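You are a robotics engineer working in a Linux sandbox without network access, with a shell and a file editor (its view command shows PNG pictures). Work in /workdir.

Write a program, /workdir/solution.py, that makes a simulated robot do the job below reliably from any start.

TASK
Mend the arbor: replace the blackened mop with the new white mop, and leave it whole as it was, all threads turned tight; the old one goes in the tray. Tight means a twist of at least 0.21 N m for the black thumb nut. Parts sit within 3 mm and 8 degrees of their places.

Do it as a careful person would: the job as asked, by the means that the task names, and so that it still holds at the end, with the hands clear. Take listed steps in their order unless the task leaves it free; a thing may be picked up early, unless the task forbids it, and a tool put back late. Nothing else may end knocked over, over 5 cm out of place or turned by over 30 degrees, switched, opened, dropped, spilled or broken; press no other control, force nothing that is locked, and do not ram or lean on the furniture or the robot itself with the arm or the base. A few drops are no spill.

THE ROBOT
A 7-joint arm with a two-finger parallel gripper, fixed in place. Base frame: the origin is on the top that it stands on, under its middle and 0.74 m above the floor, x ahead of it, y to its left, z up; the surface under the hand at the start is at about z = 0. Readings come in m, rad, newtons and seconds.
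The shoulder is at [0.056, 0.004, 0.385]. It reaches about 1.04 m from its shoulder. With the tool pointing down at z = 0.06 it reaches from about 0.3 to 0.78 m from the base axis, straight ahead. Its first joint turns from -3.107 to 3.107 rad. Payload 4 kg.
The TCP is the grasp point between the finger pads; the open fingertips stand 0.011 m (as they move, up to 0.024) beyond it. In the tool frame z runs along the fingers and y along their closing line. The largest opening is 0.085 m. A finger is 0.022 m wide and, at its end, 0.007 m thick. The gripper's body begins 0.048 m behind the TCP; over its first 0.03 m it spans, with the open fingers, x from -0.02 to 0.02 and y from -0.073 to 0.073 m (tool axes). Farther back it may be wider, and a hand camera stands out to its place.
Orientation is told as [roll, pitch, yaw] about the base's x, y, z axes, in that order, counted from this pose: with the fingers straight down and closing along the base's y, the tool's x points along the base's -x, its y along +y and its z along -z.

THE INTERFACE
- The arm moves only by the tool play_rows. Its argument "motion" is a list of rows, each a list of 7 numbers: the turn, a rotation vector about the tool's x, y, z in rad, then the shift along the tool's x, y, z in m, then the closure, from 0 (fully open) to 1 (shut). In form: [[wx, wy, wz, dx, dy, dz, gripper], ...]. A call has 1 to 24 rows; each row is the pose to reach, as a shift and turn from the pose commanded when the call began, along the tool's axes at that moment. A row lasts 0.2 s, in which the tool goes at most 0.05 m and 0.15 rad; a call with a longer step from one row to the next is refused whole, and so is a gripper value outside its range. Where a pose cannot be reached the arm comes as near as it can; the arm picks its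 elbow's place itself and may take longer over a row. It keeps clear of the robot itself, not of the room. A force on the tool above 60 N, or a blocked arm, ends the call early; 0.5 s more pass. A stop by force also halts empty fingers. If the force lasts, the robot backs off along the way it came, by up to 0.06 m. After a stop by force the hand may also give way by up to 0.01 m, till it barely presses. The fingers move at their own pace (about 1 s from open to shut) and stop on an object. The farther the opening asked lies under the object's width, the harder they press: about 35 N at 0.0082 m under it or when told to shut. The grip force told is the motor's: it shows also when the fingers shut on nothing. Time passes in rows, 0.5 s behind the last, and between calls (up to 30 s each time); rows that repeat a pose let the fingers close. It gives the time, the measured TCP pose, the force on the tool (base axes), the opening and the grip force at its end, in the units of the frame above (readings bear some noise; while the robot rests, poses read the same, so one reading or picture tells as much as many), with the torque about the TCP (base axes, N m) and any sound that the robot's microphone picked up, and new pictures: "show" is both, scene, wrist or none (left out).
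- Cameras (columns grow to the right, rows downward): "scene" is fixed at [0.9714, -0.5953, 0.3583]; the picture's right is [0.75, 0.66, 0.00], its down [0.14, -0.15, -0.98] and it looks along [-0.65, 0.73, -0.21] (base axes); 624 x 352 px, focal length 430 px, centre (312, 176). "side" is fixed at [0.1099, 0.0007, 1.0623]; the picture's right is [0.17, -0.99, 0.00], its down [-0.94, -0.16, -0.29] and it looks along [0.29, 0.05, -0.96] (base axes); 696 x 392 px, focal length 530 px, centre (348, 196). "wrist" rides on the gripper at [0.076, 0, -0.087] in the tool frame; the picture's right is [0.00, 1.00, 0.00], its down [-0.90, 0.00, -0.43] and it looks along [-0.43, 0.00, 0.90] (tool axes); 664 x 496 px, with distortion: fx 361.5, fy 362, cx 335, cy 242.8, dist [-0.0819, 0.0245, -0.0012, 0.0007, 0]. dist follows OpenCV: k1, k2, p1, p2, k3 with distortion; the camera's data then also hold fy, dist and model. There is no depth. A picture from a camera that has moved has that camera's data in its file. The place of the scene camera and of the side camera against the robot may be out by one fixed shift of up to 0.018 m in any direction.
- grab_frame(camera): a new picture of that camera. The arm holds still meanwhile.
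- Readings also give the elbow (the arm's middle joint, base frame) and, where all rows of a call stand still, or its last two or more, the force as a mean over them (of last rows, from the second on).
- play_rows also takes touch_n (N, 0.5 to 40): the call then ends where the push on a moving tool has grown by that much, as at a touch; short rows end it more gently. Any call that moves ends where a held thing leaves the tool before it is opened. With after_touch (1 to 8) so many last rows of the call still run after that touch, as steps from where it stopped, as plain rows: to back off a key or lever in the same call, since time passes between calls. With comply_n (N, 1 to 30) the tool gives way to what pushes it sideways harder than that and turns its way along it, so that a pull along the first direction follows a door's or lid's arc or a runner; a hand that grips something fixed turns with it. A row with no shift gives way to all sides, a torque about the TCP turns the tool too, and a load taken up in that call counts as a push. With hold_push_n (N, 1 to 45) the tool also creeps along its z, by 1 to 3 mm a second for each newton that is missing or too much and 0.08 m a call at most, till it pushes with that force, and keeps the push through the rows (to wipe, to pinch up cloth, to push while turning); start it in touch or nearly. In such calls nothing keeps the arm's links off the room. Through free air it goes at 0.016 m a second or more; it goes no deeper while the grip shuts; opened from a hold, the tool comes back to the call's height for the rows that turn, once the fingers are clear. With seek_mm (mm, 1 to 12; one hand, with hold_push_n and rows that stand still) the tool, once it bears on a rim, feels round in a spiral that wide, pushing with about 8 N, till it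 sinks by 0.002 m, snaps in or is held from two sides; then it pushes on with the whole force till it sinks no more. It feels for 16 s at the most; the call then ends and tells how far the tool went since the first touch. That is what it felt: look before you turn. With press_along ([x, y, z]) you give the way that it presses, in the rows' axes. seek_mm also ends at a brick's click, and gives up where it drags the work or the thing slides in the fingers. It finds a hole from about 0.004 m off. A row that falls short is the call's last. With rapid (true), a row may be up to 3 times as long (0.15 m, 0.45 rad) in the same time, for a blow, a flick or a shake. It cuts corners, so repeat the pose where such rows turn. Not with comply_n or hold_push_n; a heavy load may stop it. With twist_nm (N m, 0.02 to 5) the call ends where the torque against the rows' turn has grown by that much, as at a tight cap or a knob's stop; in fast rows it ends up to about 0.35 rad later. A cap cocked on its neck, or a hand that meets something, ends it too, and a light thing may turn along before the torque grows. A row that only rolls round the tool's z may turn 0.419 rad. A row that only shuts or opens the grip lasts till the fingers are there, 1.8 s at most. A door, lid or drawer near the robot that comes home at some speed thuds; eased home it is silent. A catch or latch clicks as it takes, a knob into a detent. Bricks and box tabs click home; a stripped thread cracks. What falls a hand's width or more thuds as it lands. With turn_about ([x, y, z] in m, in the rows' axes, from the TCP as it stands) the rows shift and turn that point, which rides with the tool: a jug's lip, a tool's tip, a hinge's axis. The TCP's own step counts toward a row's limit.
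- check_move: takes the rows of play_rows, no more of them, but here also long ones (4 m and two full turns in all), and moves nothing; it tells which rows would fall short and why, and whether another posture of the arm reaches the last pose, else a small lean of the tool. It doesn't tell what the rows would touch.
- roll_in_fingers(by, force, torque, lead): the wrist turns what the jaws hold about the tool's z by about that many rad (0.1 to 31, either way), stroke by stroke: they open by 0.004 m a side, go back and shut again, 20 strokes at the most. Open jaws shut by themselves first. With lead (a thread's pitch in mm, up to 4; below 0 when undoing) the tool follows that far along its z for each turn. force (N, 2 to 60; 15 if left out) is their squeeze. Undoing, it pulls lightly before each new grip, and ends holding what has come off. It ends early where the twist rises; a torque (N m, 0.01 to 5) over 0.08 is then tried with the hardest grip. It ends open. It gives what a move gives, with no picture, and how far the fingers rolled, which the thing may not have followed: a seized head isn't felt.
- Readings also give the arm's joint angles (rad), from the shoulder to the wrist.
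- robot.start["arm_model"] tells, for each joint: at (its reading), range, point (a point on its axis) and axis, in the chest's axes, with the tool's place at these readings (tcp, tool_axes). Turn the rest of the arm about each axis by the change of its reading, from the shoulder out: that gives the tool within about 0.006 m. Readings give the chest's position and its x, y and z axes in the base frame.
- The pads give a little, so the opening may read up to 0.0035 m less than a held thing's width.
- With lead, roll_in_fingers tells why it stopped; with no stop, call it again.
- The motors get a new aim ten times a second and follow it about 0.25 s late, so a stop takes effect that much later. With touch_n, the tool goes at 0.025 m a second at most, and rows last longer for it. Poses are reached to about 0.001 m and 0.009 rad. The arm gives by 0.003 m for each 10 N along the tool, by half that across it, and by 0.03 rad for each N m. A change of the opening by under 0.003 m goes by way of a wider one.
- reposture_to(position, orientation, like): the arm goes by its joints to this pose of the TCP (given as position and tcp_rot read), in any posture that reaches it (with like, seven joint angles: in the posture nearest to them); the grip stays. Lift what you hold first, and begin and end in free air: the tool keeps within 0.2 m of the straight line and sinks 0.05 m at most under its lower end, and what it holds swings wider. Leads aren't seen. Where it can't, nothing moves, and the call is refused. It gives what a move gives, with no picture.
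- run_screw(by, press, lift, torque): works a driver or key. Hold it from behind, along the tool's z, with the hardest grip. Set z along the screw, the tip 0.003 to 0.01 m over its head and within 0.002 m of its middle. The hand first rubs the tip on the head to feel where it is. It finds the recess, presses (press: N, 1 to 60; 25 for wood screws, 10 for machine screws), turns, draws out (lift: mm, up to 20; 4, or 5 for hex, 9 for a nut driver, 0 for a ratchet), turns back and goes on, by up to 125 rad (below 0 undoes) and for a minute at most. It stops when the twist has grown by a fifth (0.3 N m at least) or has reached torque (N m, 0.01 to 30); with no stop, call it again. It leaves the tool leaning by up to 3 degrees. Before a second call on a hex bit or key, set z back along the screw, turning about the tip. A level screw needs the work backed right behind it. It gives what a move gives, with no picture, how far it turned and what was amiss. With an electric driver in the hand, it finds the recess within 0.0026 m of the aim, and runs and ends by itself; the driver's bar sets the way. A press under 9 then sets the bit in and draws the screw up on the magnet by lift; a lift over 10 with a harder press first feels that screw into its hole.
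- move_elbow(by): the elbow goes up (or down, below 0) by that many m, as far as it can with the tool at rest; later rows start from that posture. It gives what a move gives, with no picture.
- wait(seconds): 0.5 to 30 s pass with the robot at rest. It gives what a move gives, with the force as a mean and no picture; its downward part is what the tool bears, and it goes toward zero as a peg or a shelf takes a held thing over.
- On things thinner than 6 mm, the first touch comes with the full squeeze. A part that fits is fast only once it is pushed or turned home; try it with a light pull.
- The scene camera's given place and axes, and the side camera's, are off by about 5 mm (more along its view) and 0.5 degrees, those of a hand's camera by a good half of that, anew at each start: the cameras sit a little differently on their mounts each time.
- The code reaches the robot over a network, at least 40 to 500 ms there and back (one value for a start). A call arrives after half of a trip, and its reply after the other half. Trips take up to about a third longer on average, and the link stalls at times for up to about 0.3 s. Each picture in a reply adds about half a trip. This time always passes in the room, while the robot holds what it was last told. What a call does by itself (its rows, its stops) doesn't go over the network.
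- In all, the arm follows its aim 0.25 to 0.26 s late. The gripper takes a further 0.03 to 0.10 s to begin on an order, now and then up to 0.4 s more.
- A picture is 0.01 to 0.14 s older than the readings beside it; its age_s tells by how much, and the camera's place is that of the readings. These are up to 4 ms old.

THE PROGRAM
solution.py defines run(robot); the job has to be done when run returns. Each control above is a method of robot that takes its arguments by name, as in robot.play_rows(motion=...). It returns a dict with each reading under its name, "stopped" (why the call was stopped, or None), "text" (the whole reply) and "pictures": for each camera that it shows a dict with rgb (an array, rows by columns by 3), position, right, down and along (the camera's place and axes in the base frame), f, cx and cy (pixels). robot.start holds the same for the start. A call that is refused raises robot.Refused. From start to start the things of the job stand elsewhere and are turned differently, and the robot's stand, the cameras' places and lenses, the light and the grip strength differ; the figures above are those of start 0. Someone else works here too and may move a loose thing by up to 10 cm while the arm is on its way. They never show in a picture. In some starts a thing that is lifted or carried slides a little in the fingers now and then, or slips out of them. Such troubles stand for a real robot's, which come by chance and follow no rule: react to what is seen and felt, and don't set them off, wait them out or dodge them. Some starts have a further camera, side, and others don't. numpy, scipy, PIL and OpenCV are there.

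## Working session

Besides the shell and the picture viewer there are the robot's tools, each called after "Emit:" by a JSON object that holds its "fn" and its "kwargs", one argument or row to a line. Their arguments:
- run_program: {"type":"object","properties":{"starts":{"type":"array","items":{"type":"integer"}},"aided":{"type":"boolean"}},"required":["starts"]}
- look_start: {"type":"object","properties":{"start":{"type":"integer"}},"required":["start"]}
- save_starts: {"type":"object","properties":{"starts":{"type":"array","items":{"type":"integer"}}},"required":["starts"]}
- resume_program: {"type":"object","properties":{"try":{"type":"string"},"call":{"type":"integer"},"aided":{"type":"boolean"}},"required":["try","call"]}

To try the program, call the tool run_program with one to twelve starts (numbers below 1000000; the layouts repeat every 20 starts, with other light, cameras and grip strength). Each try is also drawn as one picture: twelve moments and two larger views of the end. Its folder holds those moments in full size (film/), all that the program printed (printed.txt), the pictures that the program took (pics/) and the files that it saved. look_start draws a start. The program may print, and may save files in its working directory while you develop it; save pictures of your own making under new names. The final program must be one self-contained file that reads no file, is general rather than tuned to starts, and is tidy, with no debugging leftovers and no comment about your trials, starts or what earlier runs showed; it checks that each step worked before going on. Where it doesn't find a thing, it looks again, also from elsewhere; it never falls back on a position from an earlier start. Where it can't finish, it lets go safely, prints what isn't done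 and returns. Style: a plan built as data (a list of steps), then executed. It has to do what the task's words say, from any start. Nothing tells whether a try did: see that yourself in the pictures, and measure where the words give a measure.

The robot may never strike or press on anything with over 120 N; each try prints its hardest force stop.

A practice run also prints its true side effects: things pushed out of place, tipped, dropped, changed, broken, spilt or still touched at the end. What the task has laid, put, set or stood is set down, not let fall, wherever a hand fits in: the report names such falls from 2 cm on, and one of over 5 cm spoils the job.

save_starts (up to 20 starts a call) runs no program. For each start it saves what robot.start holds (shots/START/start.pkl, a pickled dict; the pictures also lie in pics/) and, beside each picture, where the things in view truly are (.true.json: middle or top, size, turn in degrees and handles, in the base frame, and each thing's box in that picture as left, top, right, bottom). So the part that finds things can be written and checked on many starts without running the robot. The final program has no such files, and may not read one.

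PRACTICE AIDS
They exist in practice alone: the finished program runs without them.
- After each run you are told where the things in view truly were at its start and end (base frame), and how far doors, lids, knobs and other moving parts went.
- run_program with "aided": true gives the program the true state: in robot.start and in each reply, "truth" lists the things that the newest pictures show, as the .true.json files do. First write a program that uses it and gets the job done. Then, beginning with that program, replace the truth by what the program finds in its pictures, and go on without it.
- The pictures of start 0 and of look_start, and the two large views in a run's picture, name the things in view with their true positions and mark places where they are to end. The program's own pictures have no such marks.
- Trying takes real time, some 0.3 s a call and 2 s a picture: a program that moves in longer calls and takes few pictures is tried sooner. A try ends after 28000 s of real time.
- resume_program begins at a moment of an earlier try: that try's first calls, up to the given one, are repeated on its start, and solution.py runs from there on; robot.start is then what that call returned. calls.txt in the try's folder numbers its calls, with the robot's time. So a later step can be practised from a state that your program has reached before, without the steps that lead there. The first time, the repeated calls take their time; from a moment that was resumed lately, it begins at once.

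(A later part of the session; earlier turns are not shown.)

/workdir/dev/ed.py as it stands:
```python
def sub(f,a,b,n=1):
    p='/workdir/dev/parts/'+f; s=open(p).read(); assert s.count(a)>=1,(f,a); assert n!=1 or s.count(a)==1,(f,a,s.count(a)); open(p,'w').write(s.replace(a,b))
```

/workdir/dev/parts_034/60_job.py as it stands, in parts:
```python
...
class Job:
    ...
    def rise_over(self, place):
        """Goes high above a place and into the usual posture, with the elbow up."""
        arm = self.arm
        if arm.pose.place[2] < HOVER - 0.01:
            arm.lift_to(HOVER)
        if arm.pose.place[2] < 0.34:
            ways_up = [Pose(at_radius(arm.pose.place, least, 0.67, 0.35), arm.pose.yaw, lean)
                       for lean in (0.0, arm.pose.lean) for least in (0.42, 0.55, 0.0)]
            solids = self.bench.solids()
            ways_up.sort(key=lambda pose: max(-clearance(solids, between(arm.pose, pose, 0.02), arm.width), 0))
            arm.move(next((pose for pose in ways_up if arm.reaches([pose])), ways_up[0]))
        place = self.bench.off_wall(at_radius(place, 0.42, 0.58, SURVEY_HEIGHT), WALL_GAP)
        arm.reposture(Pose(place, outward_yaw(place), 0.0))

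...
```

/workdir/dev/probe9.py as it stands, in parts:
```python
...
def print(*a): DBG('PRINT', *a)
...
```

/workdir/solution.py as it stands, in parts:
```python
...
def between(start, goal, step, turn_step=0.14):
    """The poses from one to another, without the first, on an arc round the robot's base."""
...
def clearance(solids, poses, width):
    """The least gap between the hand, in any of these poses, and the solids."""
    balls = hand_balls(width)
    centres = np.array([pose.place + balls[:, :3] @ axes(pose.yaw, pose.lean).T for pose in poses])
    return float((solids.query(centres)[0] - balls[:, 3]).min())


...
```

```bash
cd /workdir && sed -n 1000,1457p solution.py
```

```text
            bench.arbor = block
        raise Trouble(f"the {bench.stack[-1].name} wasn't seen on the spindle")

    def see_lying(self, part, near, yaw):
        """The place of a lying part, from a close look, and that view."""
        pose = look_pose(Pose(near, yaw, 0.0), LOW_LOOK, 0.03)
        if apart(pose.place, self.arm.pose.place) < 0.06:
            self.arm.lift_to(LOW_LOOK, 0.02)
            self.arm.move(pose, 0.02)
        else:
            self.travel(pose)
        view = self.look().hide(self.bench.stack_balls())
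        seen = find_part(view, part, near, 0.02)
        if not seen:
            raise Trouble(f"the {part.name} isn't where it was")
        return seen.place, view

    def see_tray(self, yaw, lean):
        bench = self.bench
        self.travel(look_pose(Pose(bench.tray.place, yaw, lean), HOVER, 0.12))
        view = self.look()
        tray = find_shape([view], TRAY_SHAPE, bench.tray.place, 0.04, 0.002, TURN / 4)
        if tray.score < 0.5:
            raise Trouble("the tray isn't where it was")
        bench.tray = tray
        return view

    def see_held(self, picture):
        """The held part's place in the tool frame."""
        arm, part = self.arm, self.held.part._replace(colour=ANY_COLOUR)
        near = arm.place + arm.axes @ self.held.offset
        seen = find_part(View(picture, self.mount), part, near, 0.012, enough=0.25)
        if not seen:
            raise Trouble(f"the {part.name} doesn't sit square in the fingers")
        return CAMERA_PLACE + arm.axes.T @ (seen.place - picture["position"])

    # ---- taking

    def open_for(self, grasp):
        self.arm.closure = closure_for(grasp.width + PLAY)

    def grip(self, grasp):
        self.arm.set_fingers(grasp.width - 0.012)
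        if not self.grips(grasp):
            raise Trouble(f"the fingers didn't close on the {grasp.part.name}")

    def close_on(self, grasp, pose):
        """Comes down over a part with open fingers and grips it."""
        arm = self.arm
        arm.move(look_pose(pose, arm.pose.place[2], 0.0), 0.012)
        near = pose.place[2] + 0.05
        if ((arm.pose.place[2] > near + 0.01 and arm.lift_to(near, 0.012, touch_n=8))
                or (arm.feel_to(pose.place[2], 8) and arm.place[2] > pose.place[2] + 0.002)):
            raise Trouble(f"the fingers met something above the {grasp.part.name}")
        self.grip(grasp)

    def lift_held(self):
        if self.arm.feel_to(HOVER, LIFTING_PULL):
            raise Trouble(f"the {self.held.part.name} caught on something")
        self.check_held()

    def take_from_spindle(self, part):
        bench, grasp = self.bench, planned_grasp(part)
        yaw = self.choose_yaw(grasp, bench.top, without=["arbor"])
        self.open_for(grasp)
        self.see_stack(yaw)
        self.close_on(grasp, pose_for(grasp, bench.top, yaw))
        self.held = grasp
        bench.stack.pop()
        self.lift_held()

    def take_from_table(self, part):
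        """Takes a lying part; where that has failed twice, the part counts as astray."""
        bench, grasp = self.bench, planned_grasp(part)
        self.misses[part] += 1
        if self.misses[part] % 3 == 0:
            bench.astray[part] = bench.lying.pop(part)
            raise Trouble(f"the {part.name} can't be taken where it lies")
        yaw = self.choose_yaw(grasp, bench.lying[part], without=[part])
        self.open_for(grasp)
        place, _ = self.see_lying(part, bench.lying[part], yaw)
        self.close_on(grasp, pose_for(grasp, place, yaw))
        self.held = grasp
        del bench.lying[part]
        self.held = grasp._replace(offset=self.see_held(self.arm.picture()))
        del self.misses[part]

    # ---- putting

    def let_go(self, gap=0.012):
        self.arm.set_fingers(self.held.width + gap)
        self.held = None

    def lower_onto(self, place, yaw):
        """Sets the held part down at a place, by touch."""
        arm, part = self.arm, self.held.part
        pose = pose_for(self.held, place + part.height * UP, yaw)
        arm.move(look_pose(pose, arm.pose.place[2], 0.0), 0.02)
        arm.lift_to(pose.place[2] + 0.035, 0.025)
        touched = arm.feel_to(pose.place[2] - 0.015, 3)
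        self.check_held()
        if not touched or arm.place[2] > pose.place[2] + 0.018:
            raise Trouble(f"the {part.name} didn't come to rest at the right height")

    def set_down(self):
        """Sets the held part down on a free place on the table, and returns its place."""
        bench, part = self.bench, self.held.part
        place = bench.parking_place()
        yaw = self.choose_yaw(self.held, place + part.height * UP, without=[])
        self.travel(look_pose(pose_for(self.held, place, yaw), LOW_LOOK))
        if not self.held.lean and shows_something(self.look(), place, part.radius + 0.012):
            raise Trouble("something lies at the place chosen on the table")
        self.lower_onto(place, yaw)
        self.let_go()
        return place + part.height * UP

    def put_on_table(self):
        lying, part = self.bench.lying, self.held.part
        lying[part] = self.set_down()
        lying[part], _ = self.see_lying(part, lying[part], self.arm.pose.yaw)

    def put_in_tray(self):
        bench, part, lean = self.bench, self.held.part, self.held.lean
        floor = at_height(bench.tray.place, TRAY_FLOOR)
        yaw = self.choose_yaw(self.held, floor + part.height * UP, without=["tray"], back=0.12)
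        self.see_tray(yaw, lean)
        floor = at_height(bench.tray.place, TRAY_FLOOR)
        self.lower_onto(floor, yaw)
        round_it = np.stack([floor + ring(r) for r in (0.040, 0.046)])
        view = self.look()
        if view.sample(view.shows(RED), round_it).sum() < 0.5 * view.sample(view.open, round_it).sum():
            raise Trouble("the tray isn't under the hand")
        self.let_go(0.010)
        bench.lying[part] = floor + part.height * UP
        self.arm.lift_to(LOW_LOOK, 0.012)
        seen = find_part(self.see_tray(yaw, lean), part, bench.lying[part], 0.028)
        if not seen:
            raise Trouble(f"the {part.name} wasn't seen in the tray")
        bench.lying[part] = seen.place
        self.rise_over(bench.arbor.place)

    def put_on_spindle(self):
        """Lines the held part up with the spindle by sight and slides it home by touch."""
        arm, bench, part = self.arm, self.bench, self.held.part
        seat = stack_top(bench.stack) + part.height + loose_rise(part)
        yaw = self.choose_yaw(self.held, at_height(bench.top, max(seat, 0.12)), without=["arbor"])
        slide = self.see_held(self.see_stack(yaw)) - self.held.offset
        if np.linalg.norm(slide) > 0.0014:
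            raise Trouble(f"the {part.name} has slid in the fingers")
        grasp = self.held._replace(offset=self.held.offset + slide / 2)
        pose = pose_for(grasp, at_height(bench.top, seat), yaw)
        home = max(pose.place[2], LOWEST_ON_SPINDLE)
        arm.move(look_pose(pose, HOVER, 0.0), 0.006)
        for push, *arguments in ((arm.feel_to, home - 0.008, 5), (arm.feel_to, home - 0.008, 9),
                                 (arm.seek, 2), (arm.seek, 4)):
            if arm.place[2] > home + 0.005:
                push(*arguments)
        self.check_held()
        if not -0.007 < arm.place[2] - home <= 0.005:
            raise Trouble(f"the {part.name} didn't go home on the spindle")
        self.let_go()
        bench.push(part)
        arm.lift_to(HOVER, 0.02)
        self.see_stack(yaw)

    # ---- the steps of the plan

    def look_round(self):
        """Finds all things, and from several looks at the nut learns how the camera sits."""
        bench = self.bench
        if not bench.overview:
            self.find_arbor()
            bench.lying[NEW_MOP] = bench.arbor.place
            self.survey()
        low, high = self.nut_sweep()
        views = list(bench.overview)
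        for yaw in (high, (low + high) / 2, low):
            views.append(self.look(self.see_stack(yaw)))
            if low < yaw < high:
                self.arm.raise_elbow()
        for _ in range(2):
            nut = [(view, find_stack(view, STACK, 0.0, bench.top, 0.015)) for view in views]
            mop = [(view, find_part(view, NEW_MOP, bench.lying[NEW_MOP], 0.015)) for view in views]
            seen = [[(view, s.place) for view, s in each if s] for each in (nut, mop)]
            if len(seen[0]) < 4:
                raise Trouble("the nut wasn't seen from enough sides")
            self.mount = solve_mount([each for each in seen if len(each) > 1])
            for view in views:
                view.correct(self.mount)
        if np.ptp([place for _, place in seen[0]], axis=0).max() > 0.003:
            raise Trouble("the looks at the nut don't agree")

    def take_nut(self, yaw):
        """Grips the nut on the spindle."""
        self.open_for(NUT_GRASP)
        self.see_stack(yaw)
        self.close_on(NUT_GRASP, pose_for(NUT_GRASP, self.bench.top, yaw))

    def swing_open(self, yaw):
        """Lets the nut go, turns the hand round it and takes it again."""
        self.arm.set_fingers(NUT_GRASP.width + 0.011)
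        z = max(self.arm.pose.place[2], stack_top(STACK) + NUT_GRASP.offset[2])
        self.arm.move(Pose(at_height(self.bench.top, z), yaw, 0.0), 1.0, 0.4)
        self.grip(NUT_GRASP)

    def unscrew(self):
        """Undoes the nut stroke by stroke and lifts it off."""
        arm, bench = self.arm, self.bench
        if NUT not in bench.stack:
            return
        low, high = self.nut_sweep()
        self.take_nut(low)
        angle = (THREAD_TURNS + 0.35 - bench.nut_rise / PITCH) * TURN
        strokes = int(np.ceil(angle / (high - low)))
        for done in range(1, strokes + 8):
            turn = angle / strokes if done <= strokes else high - low
            if arm.screw(bench.top, turn, twist_nm=STUCK_TWIST):
                raise Trouble("the nut is stuck")
            bench.nut_rise = min(bench.nut_rise + PITCH * turn / TURN, loose_rise(NUT))
            if done >= strokes:
                z = arm.pose.place[2]
                if not arm.feel_to(z + 0.006, 6):
                    break
                arm.lift_to(z, 0.002)
            self.swing_open(low)
        else:
            raise Trouble("the nut doesn't come off")
        self.held = NUT_GRASP
        bench.stack.pop()
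        self.lift_held()

    def carry(self, part, to):
        """Brings a part, from wherever it is, to the table, the tray or the spindle."""
        bench = self.bench
        if part in bench.lying:
            if to == ("tray" if bench.in_tray(bench.lying[part]) else "table"):
                return
            self.take_from_table(part)
        elif to == "spindle":
            self.see_stack(np.mean(self.nut_sweep()))
            return
        elif not self.held:
            self.take_from_spindle(part)
        {"table": self.put_on_table, "tray": self.put_in_tray, "spindle": self.put_on_spindle}[to]()

    def tighten(self):
        """Runs the nut down stroke by stroke, turns it tight and tries it once more."""
        arm, bench = self.arm, self.bench
        if NUT in bench.lying:
            self.carry(NUT, "spindle")
        low, high = self.nut_sweep()
        self.take_nut(high)
        arm.lift_to(arm.pose.place[2] - 0.0007)
        for _ in range(int((THREAD_TURNS + 4) * TURN / (high - low))):
            z, seated = arm.pose.place[2], arm.screw(bench.top, low - arm.pose.yaw, twist_nm=RUNNING_TWIST)
            bench.nut_rise = max(bench.nut_rise + arm.pose.place[2] - z, 0.0)
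            if seated:
                if arm.pose.yaw < low + 1.2:
                    self.swing_open(low + 1.2)
                if (arm.screw(bench.top, -1.0, 0.03, twist_nm=FINAL_TWIST)
                        and arm.screw(bench.top, -0.15, 0.02, twist_nm=PROOF_TWIST)):
                    break
            self.swing_open(high)
        else:
            raise Trouble("the nut doesn't come tight")
        arm.set_fingers(NUT_GRASP.width + 0.014)
        arm.lift_to(HOVER, 0.02)
        if bench.nut_rise > 2 * PITCH:
            self.unscrew()
            raise Trouble("the nut bound before it was down")
        bench.nut_rise = 0.0
        self.see_stack((low + high) / 2)

    def stand_clear(self):
        """Checks from above that the old mop is still in the tray."""
        self.survey()
        self.carry(OLD_MOP, "tray")

    # ---- after trouble

    def free_hand(self):
        """Lifts the hand clear. A part that has slipped out, or doesn't come along, is astray."""
        arm = self.arm
        arm.rest()
        low = arm.pose.place[2] < HOVER - 0.001
        if self.held and self.grips(self.held):
            if not (low and arm.feel_to(HOVER, LIFTING_PULL)):
                return
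            self.let_down()
        elif self.held:
            self.bench.astray[self.held.part], self.held = arm.place, None
            arm.set_fingers(arm.width + 0.012)
        else:
            arm.set_fingers(arm.width + 0.006)
        if low:
            arm.feel_to(HOVER, 25)

    def let_down(self):
        """Lowers the held part onto whatever is under it and lets it go."""
        self.arm.feel_to(0.0, 5)
        self.bench.astray[self.held.part] = self.arm.place
        self.let_go()

    def recover(self):
        """Empties the hand, looks at everything again and lays out what has gone astray."""
        bench = self.bench
        self.free_hand()
        if not bench.overview:
            return
        self.survey()
        part = self.held and self.held.part
        if part in bench.astray:
            bench.astray[part] = self.set_down()
        elif part:
            self.put_on_table()
        for part, place in list(bench.astray.items()):
            if apart(place, bench.top) < 0.12 and self.fell_on_spindle(part):
                bench.push(part)
            else:
                bench.lying[part] = self.retrieve(part)
            del bench.astray[part]

    def fell_on_spindle(self, part):
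        bench = self.bench
        self.open_for(planned_grasp(part))
        self.travel(look_pose(Pose(bench.top, np.mean(self.nut_sweep()), 0.0), HOVER))
        return bool(find_stack(self.look(), bench.stack + [part], loose_rise(part), bench.top, 0.01, 0.38))

    def search_for(self, part):
        """Finds an astray part: from high above, then from close by, also on the spindle's tip."""
        bench, near = self.bench, self.bench.astray[part]
        for aside in (np.zeros(3), *-ring(0.3, 4)):
            views = [view.hide(bench.stack_balls()) for view in self.views_round(near + aside)]
            rests = bench.likely_rests(views, part, self.arm.place)
            for _ in range(3):
                guess = find_solid(views, part, rests) if len(rests) else None
                if guess is None or guess.score < 0.22:
                    break
                solid = self.see_solid(part, guess.middle)
                if solid:
                    return solid
                rests = rests[apart(rests, guess.middle) > 0.02]
            if not aside.any():
                solid = self.see_solid(part, bench.top, on_tip=True)
                if solid and solid.score > 0.33:
                    return solid
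        raise Trouble(f"the {part.name} wasn't found")

    def see_solid(self, part, near, on_tip=False):
        """A part near a place in whatever attitude, from three close looks; or None."""
        bench = self.bench
        over = bench.off_wall(at_radius(near, 0.40, 0.66, 0.26), WALL_GAP)
        poses = [Pose(over, outward_yaw(over) + turn, 0.0) for turn in (1.6, 0.0, -1.6)]
        if clearance(bench.solids(), between(poses[0], poses[-1], 1.0), self.arm.width) < 0.02:
            poses = [look_pose(pose, 0.34, 0.0) for pose in poses]
        views = []
        for pose in poses:
            self.travel(pose)
            views.append(self.look().hide([] if on_tip else bench.stack_balls()))
        rests = [at_height(near, SPINDLE_TOP - 0.013)] if on_tip else bench.ground(grid(near, 0.018, 0.002))
        solid = find_solid(views, part, np.reshape(rests, (-1, 3)))
        if solid.score < 0.28:
            return None
        return solid._replace(pole=UP) if solid.pole[2] > 0.95 and not on_tip else solid

    def take_astray(self, part, solid):
        """Lifts a part by the best pinch that the hand has room and reach for."""
        solids, options, (middle, pole, _) = self.bench.solids(), [], solid
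        floor = max(middle[2] - underside(part, pole[2]), self.bench.ground(middle)[2])
        for awkward, pose, grasp in pinches(part, solid, floor):
            way = [look_pose(pose, HOVER, 0.0), pose]
            gap = min(clearance(solids, between(*way, 0.02), grasp.width + PLAY),
                      clearance(solids, [pose], grasp.width), 0.015)
            options.append((gap, awkward - 3 * min(gap, 0), way, (pose, grasp)))
        pose, grasp = self.best_way(part, options)
        self.open_for(grasp)
        self.travel(look_pose(pose, HOVER, 0.0))
        self.close_on(grasp, pose)
        self.held = grasp
        self.lift_held()

    def retrieve(self, part):
        """Lays an astray part flat on a free place, the nut with its step down. Returns its place."""
        arm, bench = self.arm, self.bench
        solid = self.search_for(part)
        if part is OLD_MOP and solid.pole[2] > 0.95 and bench.in_tray(solid.middle):
            return solid.middle + part.height / 2 * UP
        for _ in range(5):
            self.take_astray(part, solid)
            pole = arm.axes.T @ solid.pole
            place = bench.astray[part] = self.set_down()
            pole = arm.axes @ pole
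            if pole[2] > 0.85:
                place, view = self.see_lying(part, place, arm.pose.yaw)
                if part is not NUT or not shows_boss(view, place):
                    return place
                pole = -UP
            arm.lift_to(LOW_LOOK, 0.012)
            self.rise_over(place)
            solid = self.see_solid(part, place)
            if solid is None:
                break
            solid = solid._replace(pole=np.copysign(1, solid.pole @ pole) * solid.pole)
        raise Trouble(f"the {part.name} doesn't lie right")

    def give_up(self):
        """Sets down what is held, on a free place if it can, and leaves the hand clear."""
        with suppress(*self.troubles):
            self.free_hand()
            if self.held:
                self.set_down()
        with suppress(*self.troubles):
            if self.held:
                self.let_down()
            self.free_hand()


# ---------------------------------------------------------------- the plan

PLAN = [
    ("find the things", Job.look_round),
    ("unscrew the nut", Job.unscrew),
    ("lay the nut aside", Job.carry, NUT, "table"),
    ("lay the flange aside", Job.carry, FLANGE, "table"),
    ("lay the red mop aside", Job.carry, RED_MOP, "table"),
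    ("lay the spacer aside", Job.carry, SPACER, "table"),
    ("put the blackened mop in the tray", Job.carry, OLD_MOP, "tray"),
    ("put the white mop on", Job.carry, NEW_MOP, "spindle"),
    ("put the spacer back", Job.carry, SPACER, "spindle"),
    ("put the red mop back", Job.carry, RED_MOP, "spindle"),
    ("put the flange back", Job.carry, FLANGE, "spindle"),
    ("put the nut back", Job.carry, NUT, "spindle"),
    ("tighten the nut", Job.tighten),
    ("stand clear", Job.stand_clear),
]


def attempt(job, name, action, *arguments):
    """Does one step, recovering from trouble between tries. Returns whether it worked."""
    for tried in range(TRIES):
        try:
            if tried:
                job.recover()
            action(job, *arguments)
            return True
        except job.troubles as trouble:
            print(f"{name}: {trouble}")
    return False


def run(robot):
    job = Job(robot)
    for number, step in enumerate(PLAN):
        if not attempt(job, *step):
            job.give_up()
            print("Not done: " + "; ".join(name for name, *_ in PLAN[number:]))
            return
    print("Done: the white mop is on, the nut is tight and the blackened mop is in the tray.")
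```

```bash
cd /workdir && cat dev/ed.py && python - <<'E'
import sys
sys.path.insert(0,'dev')
from ed import sub
sub('60_job.py' if False else 'dev/parts/60_job.py' if False else '60_job.py',
"""            ways_up.sort(key=lambda pose: max(-clearance(solids, between(arm.pose, pose, 0.02), arm.width), 0))
""",
"""            ways_up.sort(key=lambda up: max(-clearance(solids, between(arm.pose, up, 0.02), arm.width), 0))
""")
E
dev/build.sh final; awk 'length>110{print FILENAME": "FNR": "length}' solution.py
python - <<'E'
import ast,re
src=open('/workdir/solution.py').read()
t=ast.parse(src)
names=set()
for n in ast.walk(t):
    if isinstance(n,(ast.FunctionDef,ast.ClassDef)): names.add(n.name)
for n in t.body:
    if isinstance(n,ast.Assign):
        for x in ast.walk(n.targets[0]):
            if isinstance(x,ast.Name): names.add(x.id)
    if isinstance(n,(ast.Import,ast.ImportFrom)):
        for a in n.names: names.add(a.asname or a.name)
for n in sorted(names):
    if len(re.findall(r'\b'+n+r'\b',src))<2: print('unused',n)
E
```

```text
def sub(f,a,b,n=1):
    p='/workdir/dev/parts/'+f; s=open(p).read(); assert s.count(a)>=1,(f,a); assert n!=1 or s.count(a)==1,(f,a,s.count(a)); open(p,'w').write(s.replace(a,b))
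1457 solution.py
unused run
```

Emit:
{"fn": "run_program", "kwargs": {
  "starts": [180,181,182,183,184,185,186,187,188,189,190,191]
}}

```text
start 180: the program ran to its end; ended at 545 s after 353 calls; force stops 0; side effects: none; picture: runs/035_start180/film.png
truly, at the start (base frame, m): arbor block middle [0.392, 0.18, 0.083], turned 30.0 degrees; yellow sisal mop middle [0.392, 0.18, 0.062], turned 30.0 degrees; brass spacer middle [0.392, 0.18, 0.078], turned 30.0 degrees; white mop middle [0.421, 0.053, 0.008], turned 167.0 degrees; brass spacer middle [0.392, 0.18, 0.112], turned 30.0 degrees; red felt mop middle [0.392, 0.18, 0.128], turned 30.0 degrees; steel flange middle [0.392, 0.18, 0.14], turned 30.0 degrees; black thumb nut middle [0.392, 0.18, 0.152], turned 30.0 degrees; blackened mop middle [0.392, 0.18, 0.095], turned 30.0 degrees; scrap top [0.608, 0.025, 0.004], turned -44.0 degrees; arbor leaflet middle [0.214, 0.374, 0.133], turned 0.0 degrees
truly, at the end (base frame, m): arbor block middle [0.391, 0.18, 0.083], turned 30.0 degrees; yellow sisal mop middle [0.391, 0.18, 0.062], turned 30.0 degrees; brass spacer middle [0.391, 0.18, 0.078], turned 30.0 degrees; white mop middle [0.391, 0.18, 0.095], turned -157.0 degrees; brass spacer middle [0.391, 0.18, 0.112], turned 23.0 degrees; red felt mop middle [0.391, 0.18, 0.128], turned 34.0 degrees; steel flange middle [0.391, 0.18, 0.14], turned -41.0 degrees; black thumb nut middle [0.391, 0.18, 0.152], turned 76.0 degrees; blackened mop middle [0.614, 0.032, 0.012], turned 1.0 degrees; scrap top [0.609, 0.025, 0.004], turned -44.0 degrees; arbor leaflet middle [0.214, 0.374, 0.133], turned 0.0 degrees
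put the flange back: the fingers didn't close on the flange
Done: the white mop is on, the nut is tight and the blackened mop is in the tray.

start 181: the program ran to its end; ended at 582 s after 366 calls; force stops 0; side effects: none; picture: runs/035_start181/film.png
truly, at the start (base frame, m): arbor block middle [0.646, 0.097, 0.083], turned 177.0 degrees; steel flange middle [0.646, 0.097, 0.05], turned 177.0 degrees; yellow sisal mop middle [0.646, 0.097, 0.062], turned 177.0 degrees; brass spacer middle [0.646, 0.097, 0.078], turned 177.0 degrees; white mop middle [0.487, 0.064, 0.008], turned -157.0 degrees; brass spacer middle [0.646, 0.097, 0.112], turned 177.0 degrees; red felt mop middle [0.646, 0.097, 0.128], turned 177.0 degrees; steel flange middle [0.646, 0.097, 0.14], turned 177.0 degrees; black thumb nut middle [0.646, 0.097, 0.152], turned 177.0 degrees; blackened mop middle [0.646, 0.097, 0.095], turned 177.0 degrees; scrap top [0.413, 0.236, 0.004], turned 170.0 degrees; arbor leaflet middle [0.776, -0.152, 0.133], turned 161.0 degrees
truly, at the end (base frame, m): arbor block middle [0.646, 0.097, 0.083], turned 177.0 degrees; steel flange middle [0.646, 0.097, 0.05], turned 177.0 degrees; yellow sisal mop middle [0.646, 0.097, 0.062], turned 177.0 degrees; brass spacer middle [0.646, 0.097, 0.078], turned 177.0 degrees; white mop middle [0.646, 0.097, 0.095], turned -158.0 degrees; brass spacer middle [0.646, 0.097, 0.112], turned -175.0 degrees; red felt mop middle [0.646, 0.097, 0.128], turned 171.0 degrees; steel flange middle [0.646, 0.097, 0.14], turned 175.0 degrees; black thumb nut middle [0.646, 0.097, 0.152], turned -157.0 degrees; blackened mop middle [0.413, 0.231, 0.012], turned -162.0 degrees; scrap top [0.413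, 0.236, 0.004], turned 170.0 degrees
Done: the white mop is on, the nut is tight and the blackened mop is in the tray.

start 182: the program ran to its end; ended at 608 s after 350 calls; force stops 0; side effects: none; picture: runs/035_start182/film.png
truly, at the start (base frame, m): arbor block middle [0.633, 0.14, 0.083], turned 60.0 degrees; steel flange middle [0.633, 0.14, 0.05], turned 60.0 degrees; yellow sisal mop middle [0.633, 0.14, 0.062], turned 60.0 degrees; brass spacer middle [0.633, 0.14, 0.078], turned 60.0 degrees; white mop middle [0.525, 0.0, 0.008], turned 116.0 degrees; brass spacer middle [0.633, 0.14, 0.112], turned 60.0 degrees; red felt mop middle [0.633, 0.14, 0.128], turned 60.0 degrees; steel flange middle [0.633, 0.14, 0.14], turned 60.0 degrees; black thumb nut middle [0.633, 0.14, 0.152], turned 60.0 degrees; blackened mop middle [0.633, 0.14, 0.095], turned 60.0 degrees; scrap top [0.834, 0.108, 0.004], turned 22.0 degrees; arbor leaflet middle [0.282, 0.256, 0.133], turned -15.0 degrees
truly, at the end (base frame, m): arbor block middle [0.633, 0.14, 0.083], turned 60.0 degrees; steel flange middle [0.633, 0.14, 0.05], turned 60.0 degrees; yellow sisal mop middle [0.633, 0.14, 0.062], turned 60.0 degrees; brass spacer middle [0.633, 0.14, 0.078], turned 60.0 degrees; white mop middle [0.633, 0.141, 0.095], turned 117.0 degrees; brass spacer middle [0.633, 0.14, 0.112], turned 58.0 degrees; red felt mop middle [0.633, 0.141, 0.128], turned 169.0 degrees; steel flange middle [0.633, 0.14, 0.14], turned 58.0 degrees; black thumb nut middle [0.633, 0.14, 0.152], turned 86.0 degrees; blackened mop middle [0.837, 0.113, 0.012], turned 38.0 degrees; scrap top [0.834, 0.108, 0.004], turned 22.0 degrees
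put the red mop back: the fingers met something above the red mop
Done: the white mop is on, the nut is tight and the blackened mop is in the tray.

start 183: the program ran to its end; ended at 703 s after 433 calls; force stops 0; side effects: none; picture: runs/035_start183/film.png
truly, at the start (base frame, m): arbor block middle [0.441, 0.499, 0.083], turned 178.0 degrees; steel flange middle [0.441, 0.499, 0.05], turned 178.0 degrees; yellow sisal mop middle [0.441, 0.499, 0.062], turned 178.0 degrees; brass spacer middle [0.441, 0.499, 0.078], turned 178.0 degrees; white mop middle [0.288, 0.392, 0.008], turned 122.0 degrees; brass spacer middle [0.441, 0.499, 0.112], turned 178.0 degrees; red felt mop middle [0.441, 0.499, 0.128], turned 178.0 degrees; steel flange middle [0.441, 0.499, 0.14], turned 178.0 degrees; black thumb nut middle [0.441, 0.499, 0.152], turned 178.0 degrees; blackened mop middle [0.441, 0.499, 0.095], turned 178.0 degrees; scrap top [0.084, 0.31, 0.004], turned -139.0 degrees
truly, at the end (base frame, m): arbor block middle [0.441, 0.499, 0.083], turned 178.0 degrees; steel flange middle [0.441, 0.499, 0.05], turned 177.0 degrees; yellow sisal mop middle [0.441, 0.499, 0.062], turned 177.0 degrees; brass spacer middle [0.441, 0.499, 0.078], turned 177.0 degrees; white mop middle [0.441, 0.5, 0.095], turned 104.0 degrees; brass spacer middle [0.44, 0.499, 0.112], turned 175.0 degrees; red felt mop middle [0.44, 0.5, 0.128], turned 176.0 degrees; steel flange middle [0.44, 0.499, 0.14], turned 174.0 degrees; black thumb nut middle [0.441, 0.499, 0.152], turned -153.0 degrees; blackened mop middle [0.088, 0.307, 0.012], turned -156.0 degrees; scrap top [0.084, 0.31, 0.004], turned -139.0 degrees
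put the white mop on: the white mop isn't where it was
Done: the white mop is on, the nut is tight and the blackened mop is in the tray.

start 184: the program ran to its end; ended at 573 s after 352 calls; force stops 0; side effects: none; picture: runs/035_start184/film.png
truly, at the start (base frame, m): arbor block middle [0.442, 0.299, 0.083], turned -28.0 degrees; yellow sisal mop middle [0.442, 0.299, 0.062], turned -28.0 degrees; brass spacer middle [0.442, 0.299, 0.078], turned -28.0 degrees; white mop middle [0.584, 0.281, 0.008], turned 13.0 degrees; brass spacer middle [0.442, 0.299, 0.112], turned -28.0 degrees; red felt mop middle [0.442, 0.299, 0.128], turned -28.0 degrees; steel flange middle [0.442, 0.299, 0.14], turned -28.0 degrees; black thumb nut middle [0.442, 0.299, 0.152], turned -28.0 degrees; blackened mop middle [0.442, 0.299, 0.095], turned -28.0 degrees; scrap top [0.661, 0.112, 0.004], turned -71.0 degrees
truly, at the end (base frame, m): arbor block middle [0.442, 0.299, 0.083], turned -28.0 degrees; yellow sisal mop middle [0.442, 0.299, 0.062], turned -29.0 degrees; brass spacer middle [0.442, 0.299, 0.078], turned -29.0 degrees; white mop middle [0.442, 0.299, 0.095], turned 78.0 degrees; brass spacer middle [0.442, 0.299, 0.112], turned -32.0 degrees; red felt mop middle [0.442, 0.299, 0.128], turned -29.0 degrees; steel flange middle [0.442, 0.298, 0.14], turned -30.0 degrees; black thumb nut middle [0.442, 0.299, 0.152], turned 0.0 degrees; blackened mop middle [0.664, 0.11, 0.012], turned -50.0 degrees; scrap top [0.661, 0.112, 0.004], turned -71.0 degrees
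put the white mop on: the fingers didn't close on the white mop
Done: the white mop is on, the nut is tight and the blackened mop is in the tray.

start 185: the program ran to its end; ended at 564 s after 350 calls; force stops 0; side effects: none; picture: runs/035_start185/film.png
truly, at the start (base frame, m): arbor block middle [0.533, 0.033, 0.083], turned -68.0 degrees; yellow sisal mop middle [0.533, 0.033, 0.062], turned -68.0 degrees; white mop middle [0.694, -0.025, 0.008], turned 17.0 degrees; brass spacer middle [0.533, 0.033, 0.112], turned -68.0 degrees; red felt mop middle [0.533, 0.033, 0.128], turned -68.0 degrees; steel flange middle [0.533, 0.033, 0.14], turned -68.0 degrees; black thumb nut middle [0.533, 0.033, 0.152], turned -68.0 degrees; blackened mop middle [0.533, 0.033, 0.095], turned -68.0 degrees; scrap top [0.828, -0.026, 0.004], turned -31.0 degrees
truly, at the end (base frame, m): arbor block middle [0.533, 0.034, 0.083], turned -68.0 degrees; yellow sisal mop middle [0.533, 0.034, 0.062], turned -68.0 degrees; white mop middle [0.533, 0.034, 0.095], turned 21.0 degrees; brass spacer middle [0.533, 0.034, 0.112], turned -69.0 degrees; red felt mop middle [0.532, 0.034, 0.128], turned -70.0 degrees; steel flange middle [0.532, 0.034, 0.14], turned -69.0 degrees; black thumb nut middle [0.533, 0.034, 0.152], turned -37.0 degrees; blackened mop middle [0.831, -0.021, 0.012], turned -73.0 degrees; scrap top [0.828, -0.026, 0.004], turned -31.0 degrees; arbor leaflet middle [0.36, 0.265, 0.133], turned 10.0 degrees
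put the nut back: the fingers didn't close on the thumb nut
Done: the white mop is on, the nut is tight and the blackened mop is in the tray.

start 186: the program ran to its end; ended at 586 s after 333 calls; force stops 0; side effects: none; picture: runs/035_start186/film.png
truly, at the start (base frame, m): arbor block middle [0.485, 0.028, 0.083], turned 43.0 degrees; yellow sisal mop middle [0.485, 0.028, 0.062], turned 43.0 degrees; white mop middle [0.655, -0.067, 0.008], turned -112.0 degrees; brass spacer middle [0.485, 0.028, 0.112], turned 43.0 degrees; red felt mop middle [0.485, 0.028, 0.128], turned 43.0 degrees; steel flange middle [0.485, 0.028, 0.14], turned 43.0 degrees; black thumb nut middle [0.485, 0.028, 0.152], turned 43.0 degrees; blackened mop middle [0.485, 0.028, 0.095], turned 43.0 degrees; scrap top [0.851, -0.105, 0.004], turned -40.0 degrees; arbor leaflet middle [0.385, 0.231, 0.133], turned 0.0 degrees
truly, at the end (base frame, m): arbor block middle [0.484, 0.027, 0.083], turned 43.0 degrees; yellow sisal mop middle [0.484, 0.027, 0.062], turned 42.0 degrees; white mop middle [0.485, 0.027, 0.095], turned -87.0 degrees; brass spacer middle [0.485, 0.027, 0.112], turned 38.0 degrees; red felt mop middle [0.485, 0.027, 0.128], turned 6.0 degrees; steel flange middle [0.484, 0.027, 0.14], turned 36.0 degrees; black thumb nut middle [0.484, 0.027, 0.152], turned 71.0 degrees; blackened mop middle [0.856, -0.102, 0.012], turned 15.0 degrees; scrap top [0.851, -0.105, 0.004], turned -40.0 degrees; arbor leaflet middle [0.385, 0.231, 0.133], turned 0.0 degrees
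Done: the white mop is on, the nut is tight and the blackened mop is in the tray.

start 187: the program ran to its end; ended at 524 s after 320 calls; force stops 0; side effects: none; picture: runs/035_start187/film.png
truly, at the start (base frame, m): arbor block middle [0.593, 0.106, 0.083], turned 13.0 degrees; yellow sisal mop middle [0.593, 0.106, 0.062], turned 13.0 degrees; brass spacer middle [0.593, 0.106, 0.078], turned 13.0 degrees; white mop middle [0.576, -0.049, 0.008], turned -106.0 degrees; brass spacer middle [0.593, 0.106, 0.112], turned 13.0 degrees; red felt mop middle [0.593, 0.106, 0.128], turned 13.0 degrees; steel flange middle [0.593, 0.106, 0.14], turned 13.0 degrees; black thumb nut middle [0.593, 0.106, 0.152], turned 13.0 degrees; blackened mop middle [0.593, 0.106, 0.095], turned 13.0 degrees; scrap top [0.773, 0.031, 0.004], turned -8.0 degrees
truly, at the end (base frame, m): arbor block middle [0.592, 0.106, 0.083], turned 13.0 degrees; yellow sisal mop middle [0.592, 0.106, 0.062], turned 12.0 degrees; brass spacer middle [0.593, 0.106, 0.078], turned 12.0 degrees; white mop middle [0.592, 0.106, 0.095], turned -95.0 degrees; brass spacer middle [0.592, 0.106, 0.112], turned 7.0 degrees; red felt mop middle [0.592, 0.106, 0.128], turned 9.0 degrees; steel flange middle [0.592, 0.106, 0.14], turned 6.0 degrees; black thumb nut middle [0.592, 0.106, 0.152], turned 42.0 degrees; blackened mop middle [0.776, 0.033, 0.012], turned 4.0 degrees; scrap top [0.773, 0.031, 0.004], turned -8.0 degrees
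Done: the white mop is on, the nut is tight and the blackened mop is in the tray.

start 188: the program ran to its end; ended at 520 s after 326 calls; force stops 0; side effects: none; picture: runs/035_start188/film.png
truly, at the start (base frame, m): arbor block middle [0.434, -0.152, 0.083], turned -119.0 degrees; steel flange middle [0.434, -0.152, 0.05], turned -119.0 degrees; yellow sisal mop middle [0.434, -0.152, 0.062], turned -119.0 degrees; brass spacer middle [0.434, -0.152, 0.078], turned -119.0 degrees; white mop middle [0.514, -0.352, 0.008], turned 36.0 degrees; brass spacer middle [0.434, -0.152, 0.112], turned -119.0 degrees; red felt mop middle [0.434, -0.152, 0.128], turned -119.0 degrees; steel flange middle [0.434, -0.152, 0.14], turned -119.0 degrees; black thumb nut middle [0.434, -0.152, 0.152], turned -119.0 degrees; blackened mop middle [0.434, -0.152, 0.095], turned -119.0 degrees; scrap top [0.704, -0.31, 0.004], turned -68.0 degrees; arbor leaflet middle [0.495, 0.124, 0.133], turned -43.0 degrees
truly, at the end (base frame, m): arbor block middle [0.434, -0.151, 0.083], turned -119.0 degrees; steel flange middle [0.434, -0.151, 0.05], turned -120.0 degrees; yellow sisal mop middle [0.434, -0.151, 0.062], turned -120.0 degrees; brass spacer middle [0.434, -0.151, 0.078], turned -120.0 degrees; white mop middle [0.434, -0.151, 0.095], turned 53.0 degrees; brass spacer middle [0.434, -0.151, 0.112], turned -122.0 degrees; red felt mop middle [0.434, -0.151, 0.128], turned -123.0 degrees; steel flange middle [0.434, -0.151, 0.14], turned -123.0 degrees; black thumb nut middle [0.434, -0.151, 0.152], turned -95.0 degrees; blackened mop middle [0.713, -0.309, 0.012], turned 14.0 degrees; scrap top [0.705, -0.311, 0.004], turned -68.0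 degrees; arbor leaflet middle [0.495, 0.124, 0.133], turned -43.0 degrees
Done: the white mop is on, the nut is tight and the blackened mop is in the tray.

start 189: the program ran to its end; ended at 513 s after 316 calls; force stops 0; side effects: none; picture: runs/035_start189/film.png
truly, at the start (base frame, m): arbor block middle [0.503, 0.343, 0.083], turned -24.0 degrees; yellow sisal mop middle [0.503, 0.343, 0.062], turned -24.0 degrees; white mop middle [0.574, 0.115, 0.008], turned -37.0 degrees; brass spacer middle [0.503, 0.343, 0.112], turned -24.0 degrees; red felt mop middle [0.503, 0.343, 0.128], turned -24.0 degrees; steel flange middle [0.503, 0.343, 0.14], turned -24.0 degrees; black thumb nut middle [0.503, 0.343, 0.152], turned -24.0 degrees; blackened mop middle [0.503, 0.343, 0.095], turned -24.0 degrees; scrap top [0.693, 0.339, 0.004], turned 8.0 degrees; arbor leaflet middle [0.32, 0.549, 0.133], turned 5.0 degrees
truly, at the end (base frame, m): arbor block middle [0.503, 0.343, 0.083], turned -24.0 degrees; yellow sisal mop middle [0.503, 0.343, 0.062], turned -25.0 degrees; white mop middle [0.503, 0.343, 0.095], turned -14.0 degrees; brass spacer middle [0.503, 0.342, 0.112], turned -26.0 degrees; red felt mop middle [0.503, 0.342, 0.128], turned -27.0 degrees; steel flange middle [0.503, 0.343, 0.14], turned -28.0 degrees; black thumb nut middle [0.503, 0.343, 0.152], turned 6.0 degrees; blackened mop middle [0.7, 0.344, 0.012], turned -33.0 degrees; scrap top [0.694, 0.339, 0.004], turned 8.0 degrees; arbor leaflet middle [0.32, 0.549, 0.133], turned 5.0 degrees
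Done: the white mop is on, the nut is tight and the blackened mop is in the tray.

start 190: the program ran to its end; ended at 657 s after 364 calls; force stops 0; side effects: none; picture: runs/035_start190/film.png
truly, at the start (base frame, m): arbor block middle [0.43, 0.117, 0.083], turned 15.0 degrees; steel flange middle [0.43, 0.117, 0.05], turned 15.0 degrees; yellow sisal mop middle [0.43, 0.117, 0.062], turned 15.0 degrees; brass spacer middle [0.43, 0.117, 0.078], turned 15.0 degrees; white mop middle [0.584, 0.007, 0.008], turned -158.0 degrees; brass spacer middle [0.43, 0.117, 0.112], turned 15.0 degrees; red felt mop middle [0.43, 0.117, 0.128], turned 15.0 degrees; steel flange middle [0.43, 0.117, 0.14], turned 15.0 degrees; black thumb nut middle [0.43, 0.117, 0.152], turned 15.0 degrees; blackened mop middle [0.43, 0.117, 0.095], turned 15.0 degrees; scrap top [0.559, -0.14, 0.004], turned 76.0 degrees; arbor leaflet middle [0.156, 0.341, 0.133], turned 9.0 degrees
truly, at the end (base frame, m): arbor block middle [0.43, 0.117, 0.083], turned 15.0 degrees; steel flange middle [0.43, 0.117, 0.05], turned 15.0 degrees; yellow sisal mop middle [0.43, 0.117, 0.062], turned 15.0 degrees; brass spacer middle [0.43, 0.117, 0.078], turned 15.0 degrees; white mop middle [0.43, 0.117, 0.095], turned -146.0 degrees; brass spacer middle [0.43, 0.117, 0.112], turned 13.0 degrees; red felt mop middle [0.43, 0.117, 0.128], turned 11.0 degrees; steel flange middle [0.43, 0.117, 0.14], turned 12.0 degrees; black thumb nut middle [0.43, 0.117, 0.152], turned 43.0 degrees; blackened mop middle [0.562, -0.139, 0.012], turned -152.0 degrees; scrap top [0.559, -0.14, 0.004], turned 76.0 degrees
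put the red mop back: the fingers didn't close on the red mop
Done: the white mop is on, the nut is tight and the blackened mop is in the tray.

start 191: the program ran to its end; ended at 552 s after 321 calls; force stops 0; side effects: none; picture: runs/035_start191/film.png
truly, at the start (base frame, m): arbor block middle [0.618, 0.233, 0.083], turned -103.0 degrees; steel flange middle [0.618, 0.233, 0.05], turned -103.0 degrees; yellow sisal mop middle [0.618, 0.233, 0.062], turned -103.0 degrees; brass spacer middle [0.618, 0.233, 0.078], turned -103.0 degrees; white mop middle [0.547, -0.037, 0.008], turned 25.0 degrees; brass spacer middle [0.618, 0.233, 0.112], turned -103.0 degrees; red felt mop middle [0.618, 0.233, 0.128], turned -103.0 degrees; steel flange middle [0.618, 0.233, 0.14], turned -103.0 degrees; black thumb nut middle [0.618, 0.233, 0.152], turned -103.0 degrees; blackened mop middle [0.618, 0.233, 0.095], turned -103.0 degrees; scrap top [0.424, 0.15, 0.004], turned 37.0 degrees
truly, at the end (base frame, m): arbor block middle [0.618, 0.233, 0.083], turned -103.0 degrees; steel flange middle [0.618, 0.233, 0.05], turned -103.0 degrees; yellow sisal mop middle [0.618, 0.233, 0.062], turned -103.0 degrees; brass spacer middle [0.618, 0.233, 0.078], turned -103.0 degrees; white mop middle [0.618, 0.233, 0.095], turned -19.0 degrees; brass spacer middle [0.618, 0.233, 0.112], turned -103.0 degrees; red felt mop middle [0.619, 0.233, 0.128], turned -104.0 degrees; steel flange middle [0.618, 0.232, 0.14], turned -103.0 degrees; black thumb nut middle [0.618, 0.233, 0.152], turned -78.0 degrees; blackened mop middle [0.425, 0.146, 0.012], turned -104.0 degrees; scrap top [0.424, 0.149, 0.004], turned 37.0 degrees; tray middle [0.424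, 0.149, 0.013], turned 37.0 degrees; arbor leaflet middle [0.813, 0.111, 0.133], turned -136.0 degrees
Done: the white mop is on, the nut is tight and the blackened mop is in the tray.
```

```bash
cd /workdir && cp solution.py dev/sol_035_final.py; ls runs/035_start180; tail -25 runs/035_start180/calls.txt | cut -c1-400
```

```text
calls.txt
film
film.png
pics
printed.txt
solution.py
329 505.6 s play_rows
330 509.5 s play_rows
331 510.7 s play_rows
332 514.7 s play_rows
333 515.7 s play_rows
334 519.6 s play_rows
335 520.8 s play_rows
336 523.4 s play_rows
337 527.9 s play_rows
338 529.0 s play_rows
339 530.2 s play_rows
340 531.2 s play_rows
341 532.1 s reposture_to
342 533.5 s play_rows
343 533.6 s grab_frame
344 533.9 s check_move
345 535.3 s play_rows
346 537.1 s reposture_to
347 537.9 s play_rows
348 538.0 s grab_frame
349 540.5 s play_rows
350 540.6 s grab_frame
351 543.4 s play_rows
352 545.2 s play_rows
353 545.3 s grab_frame
```

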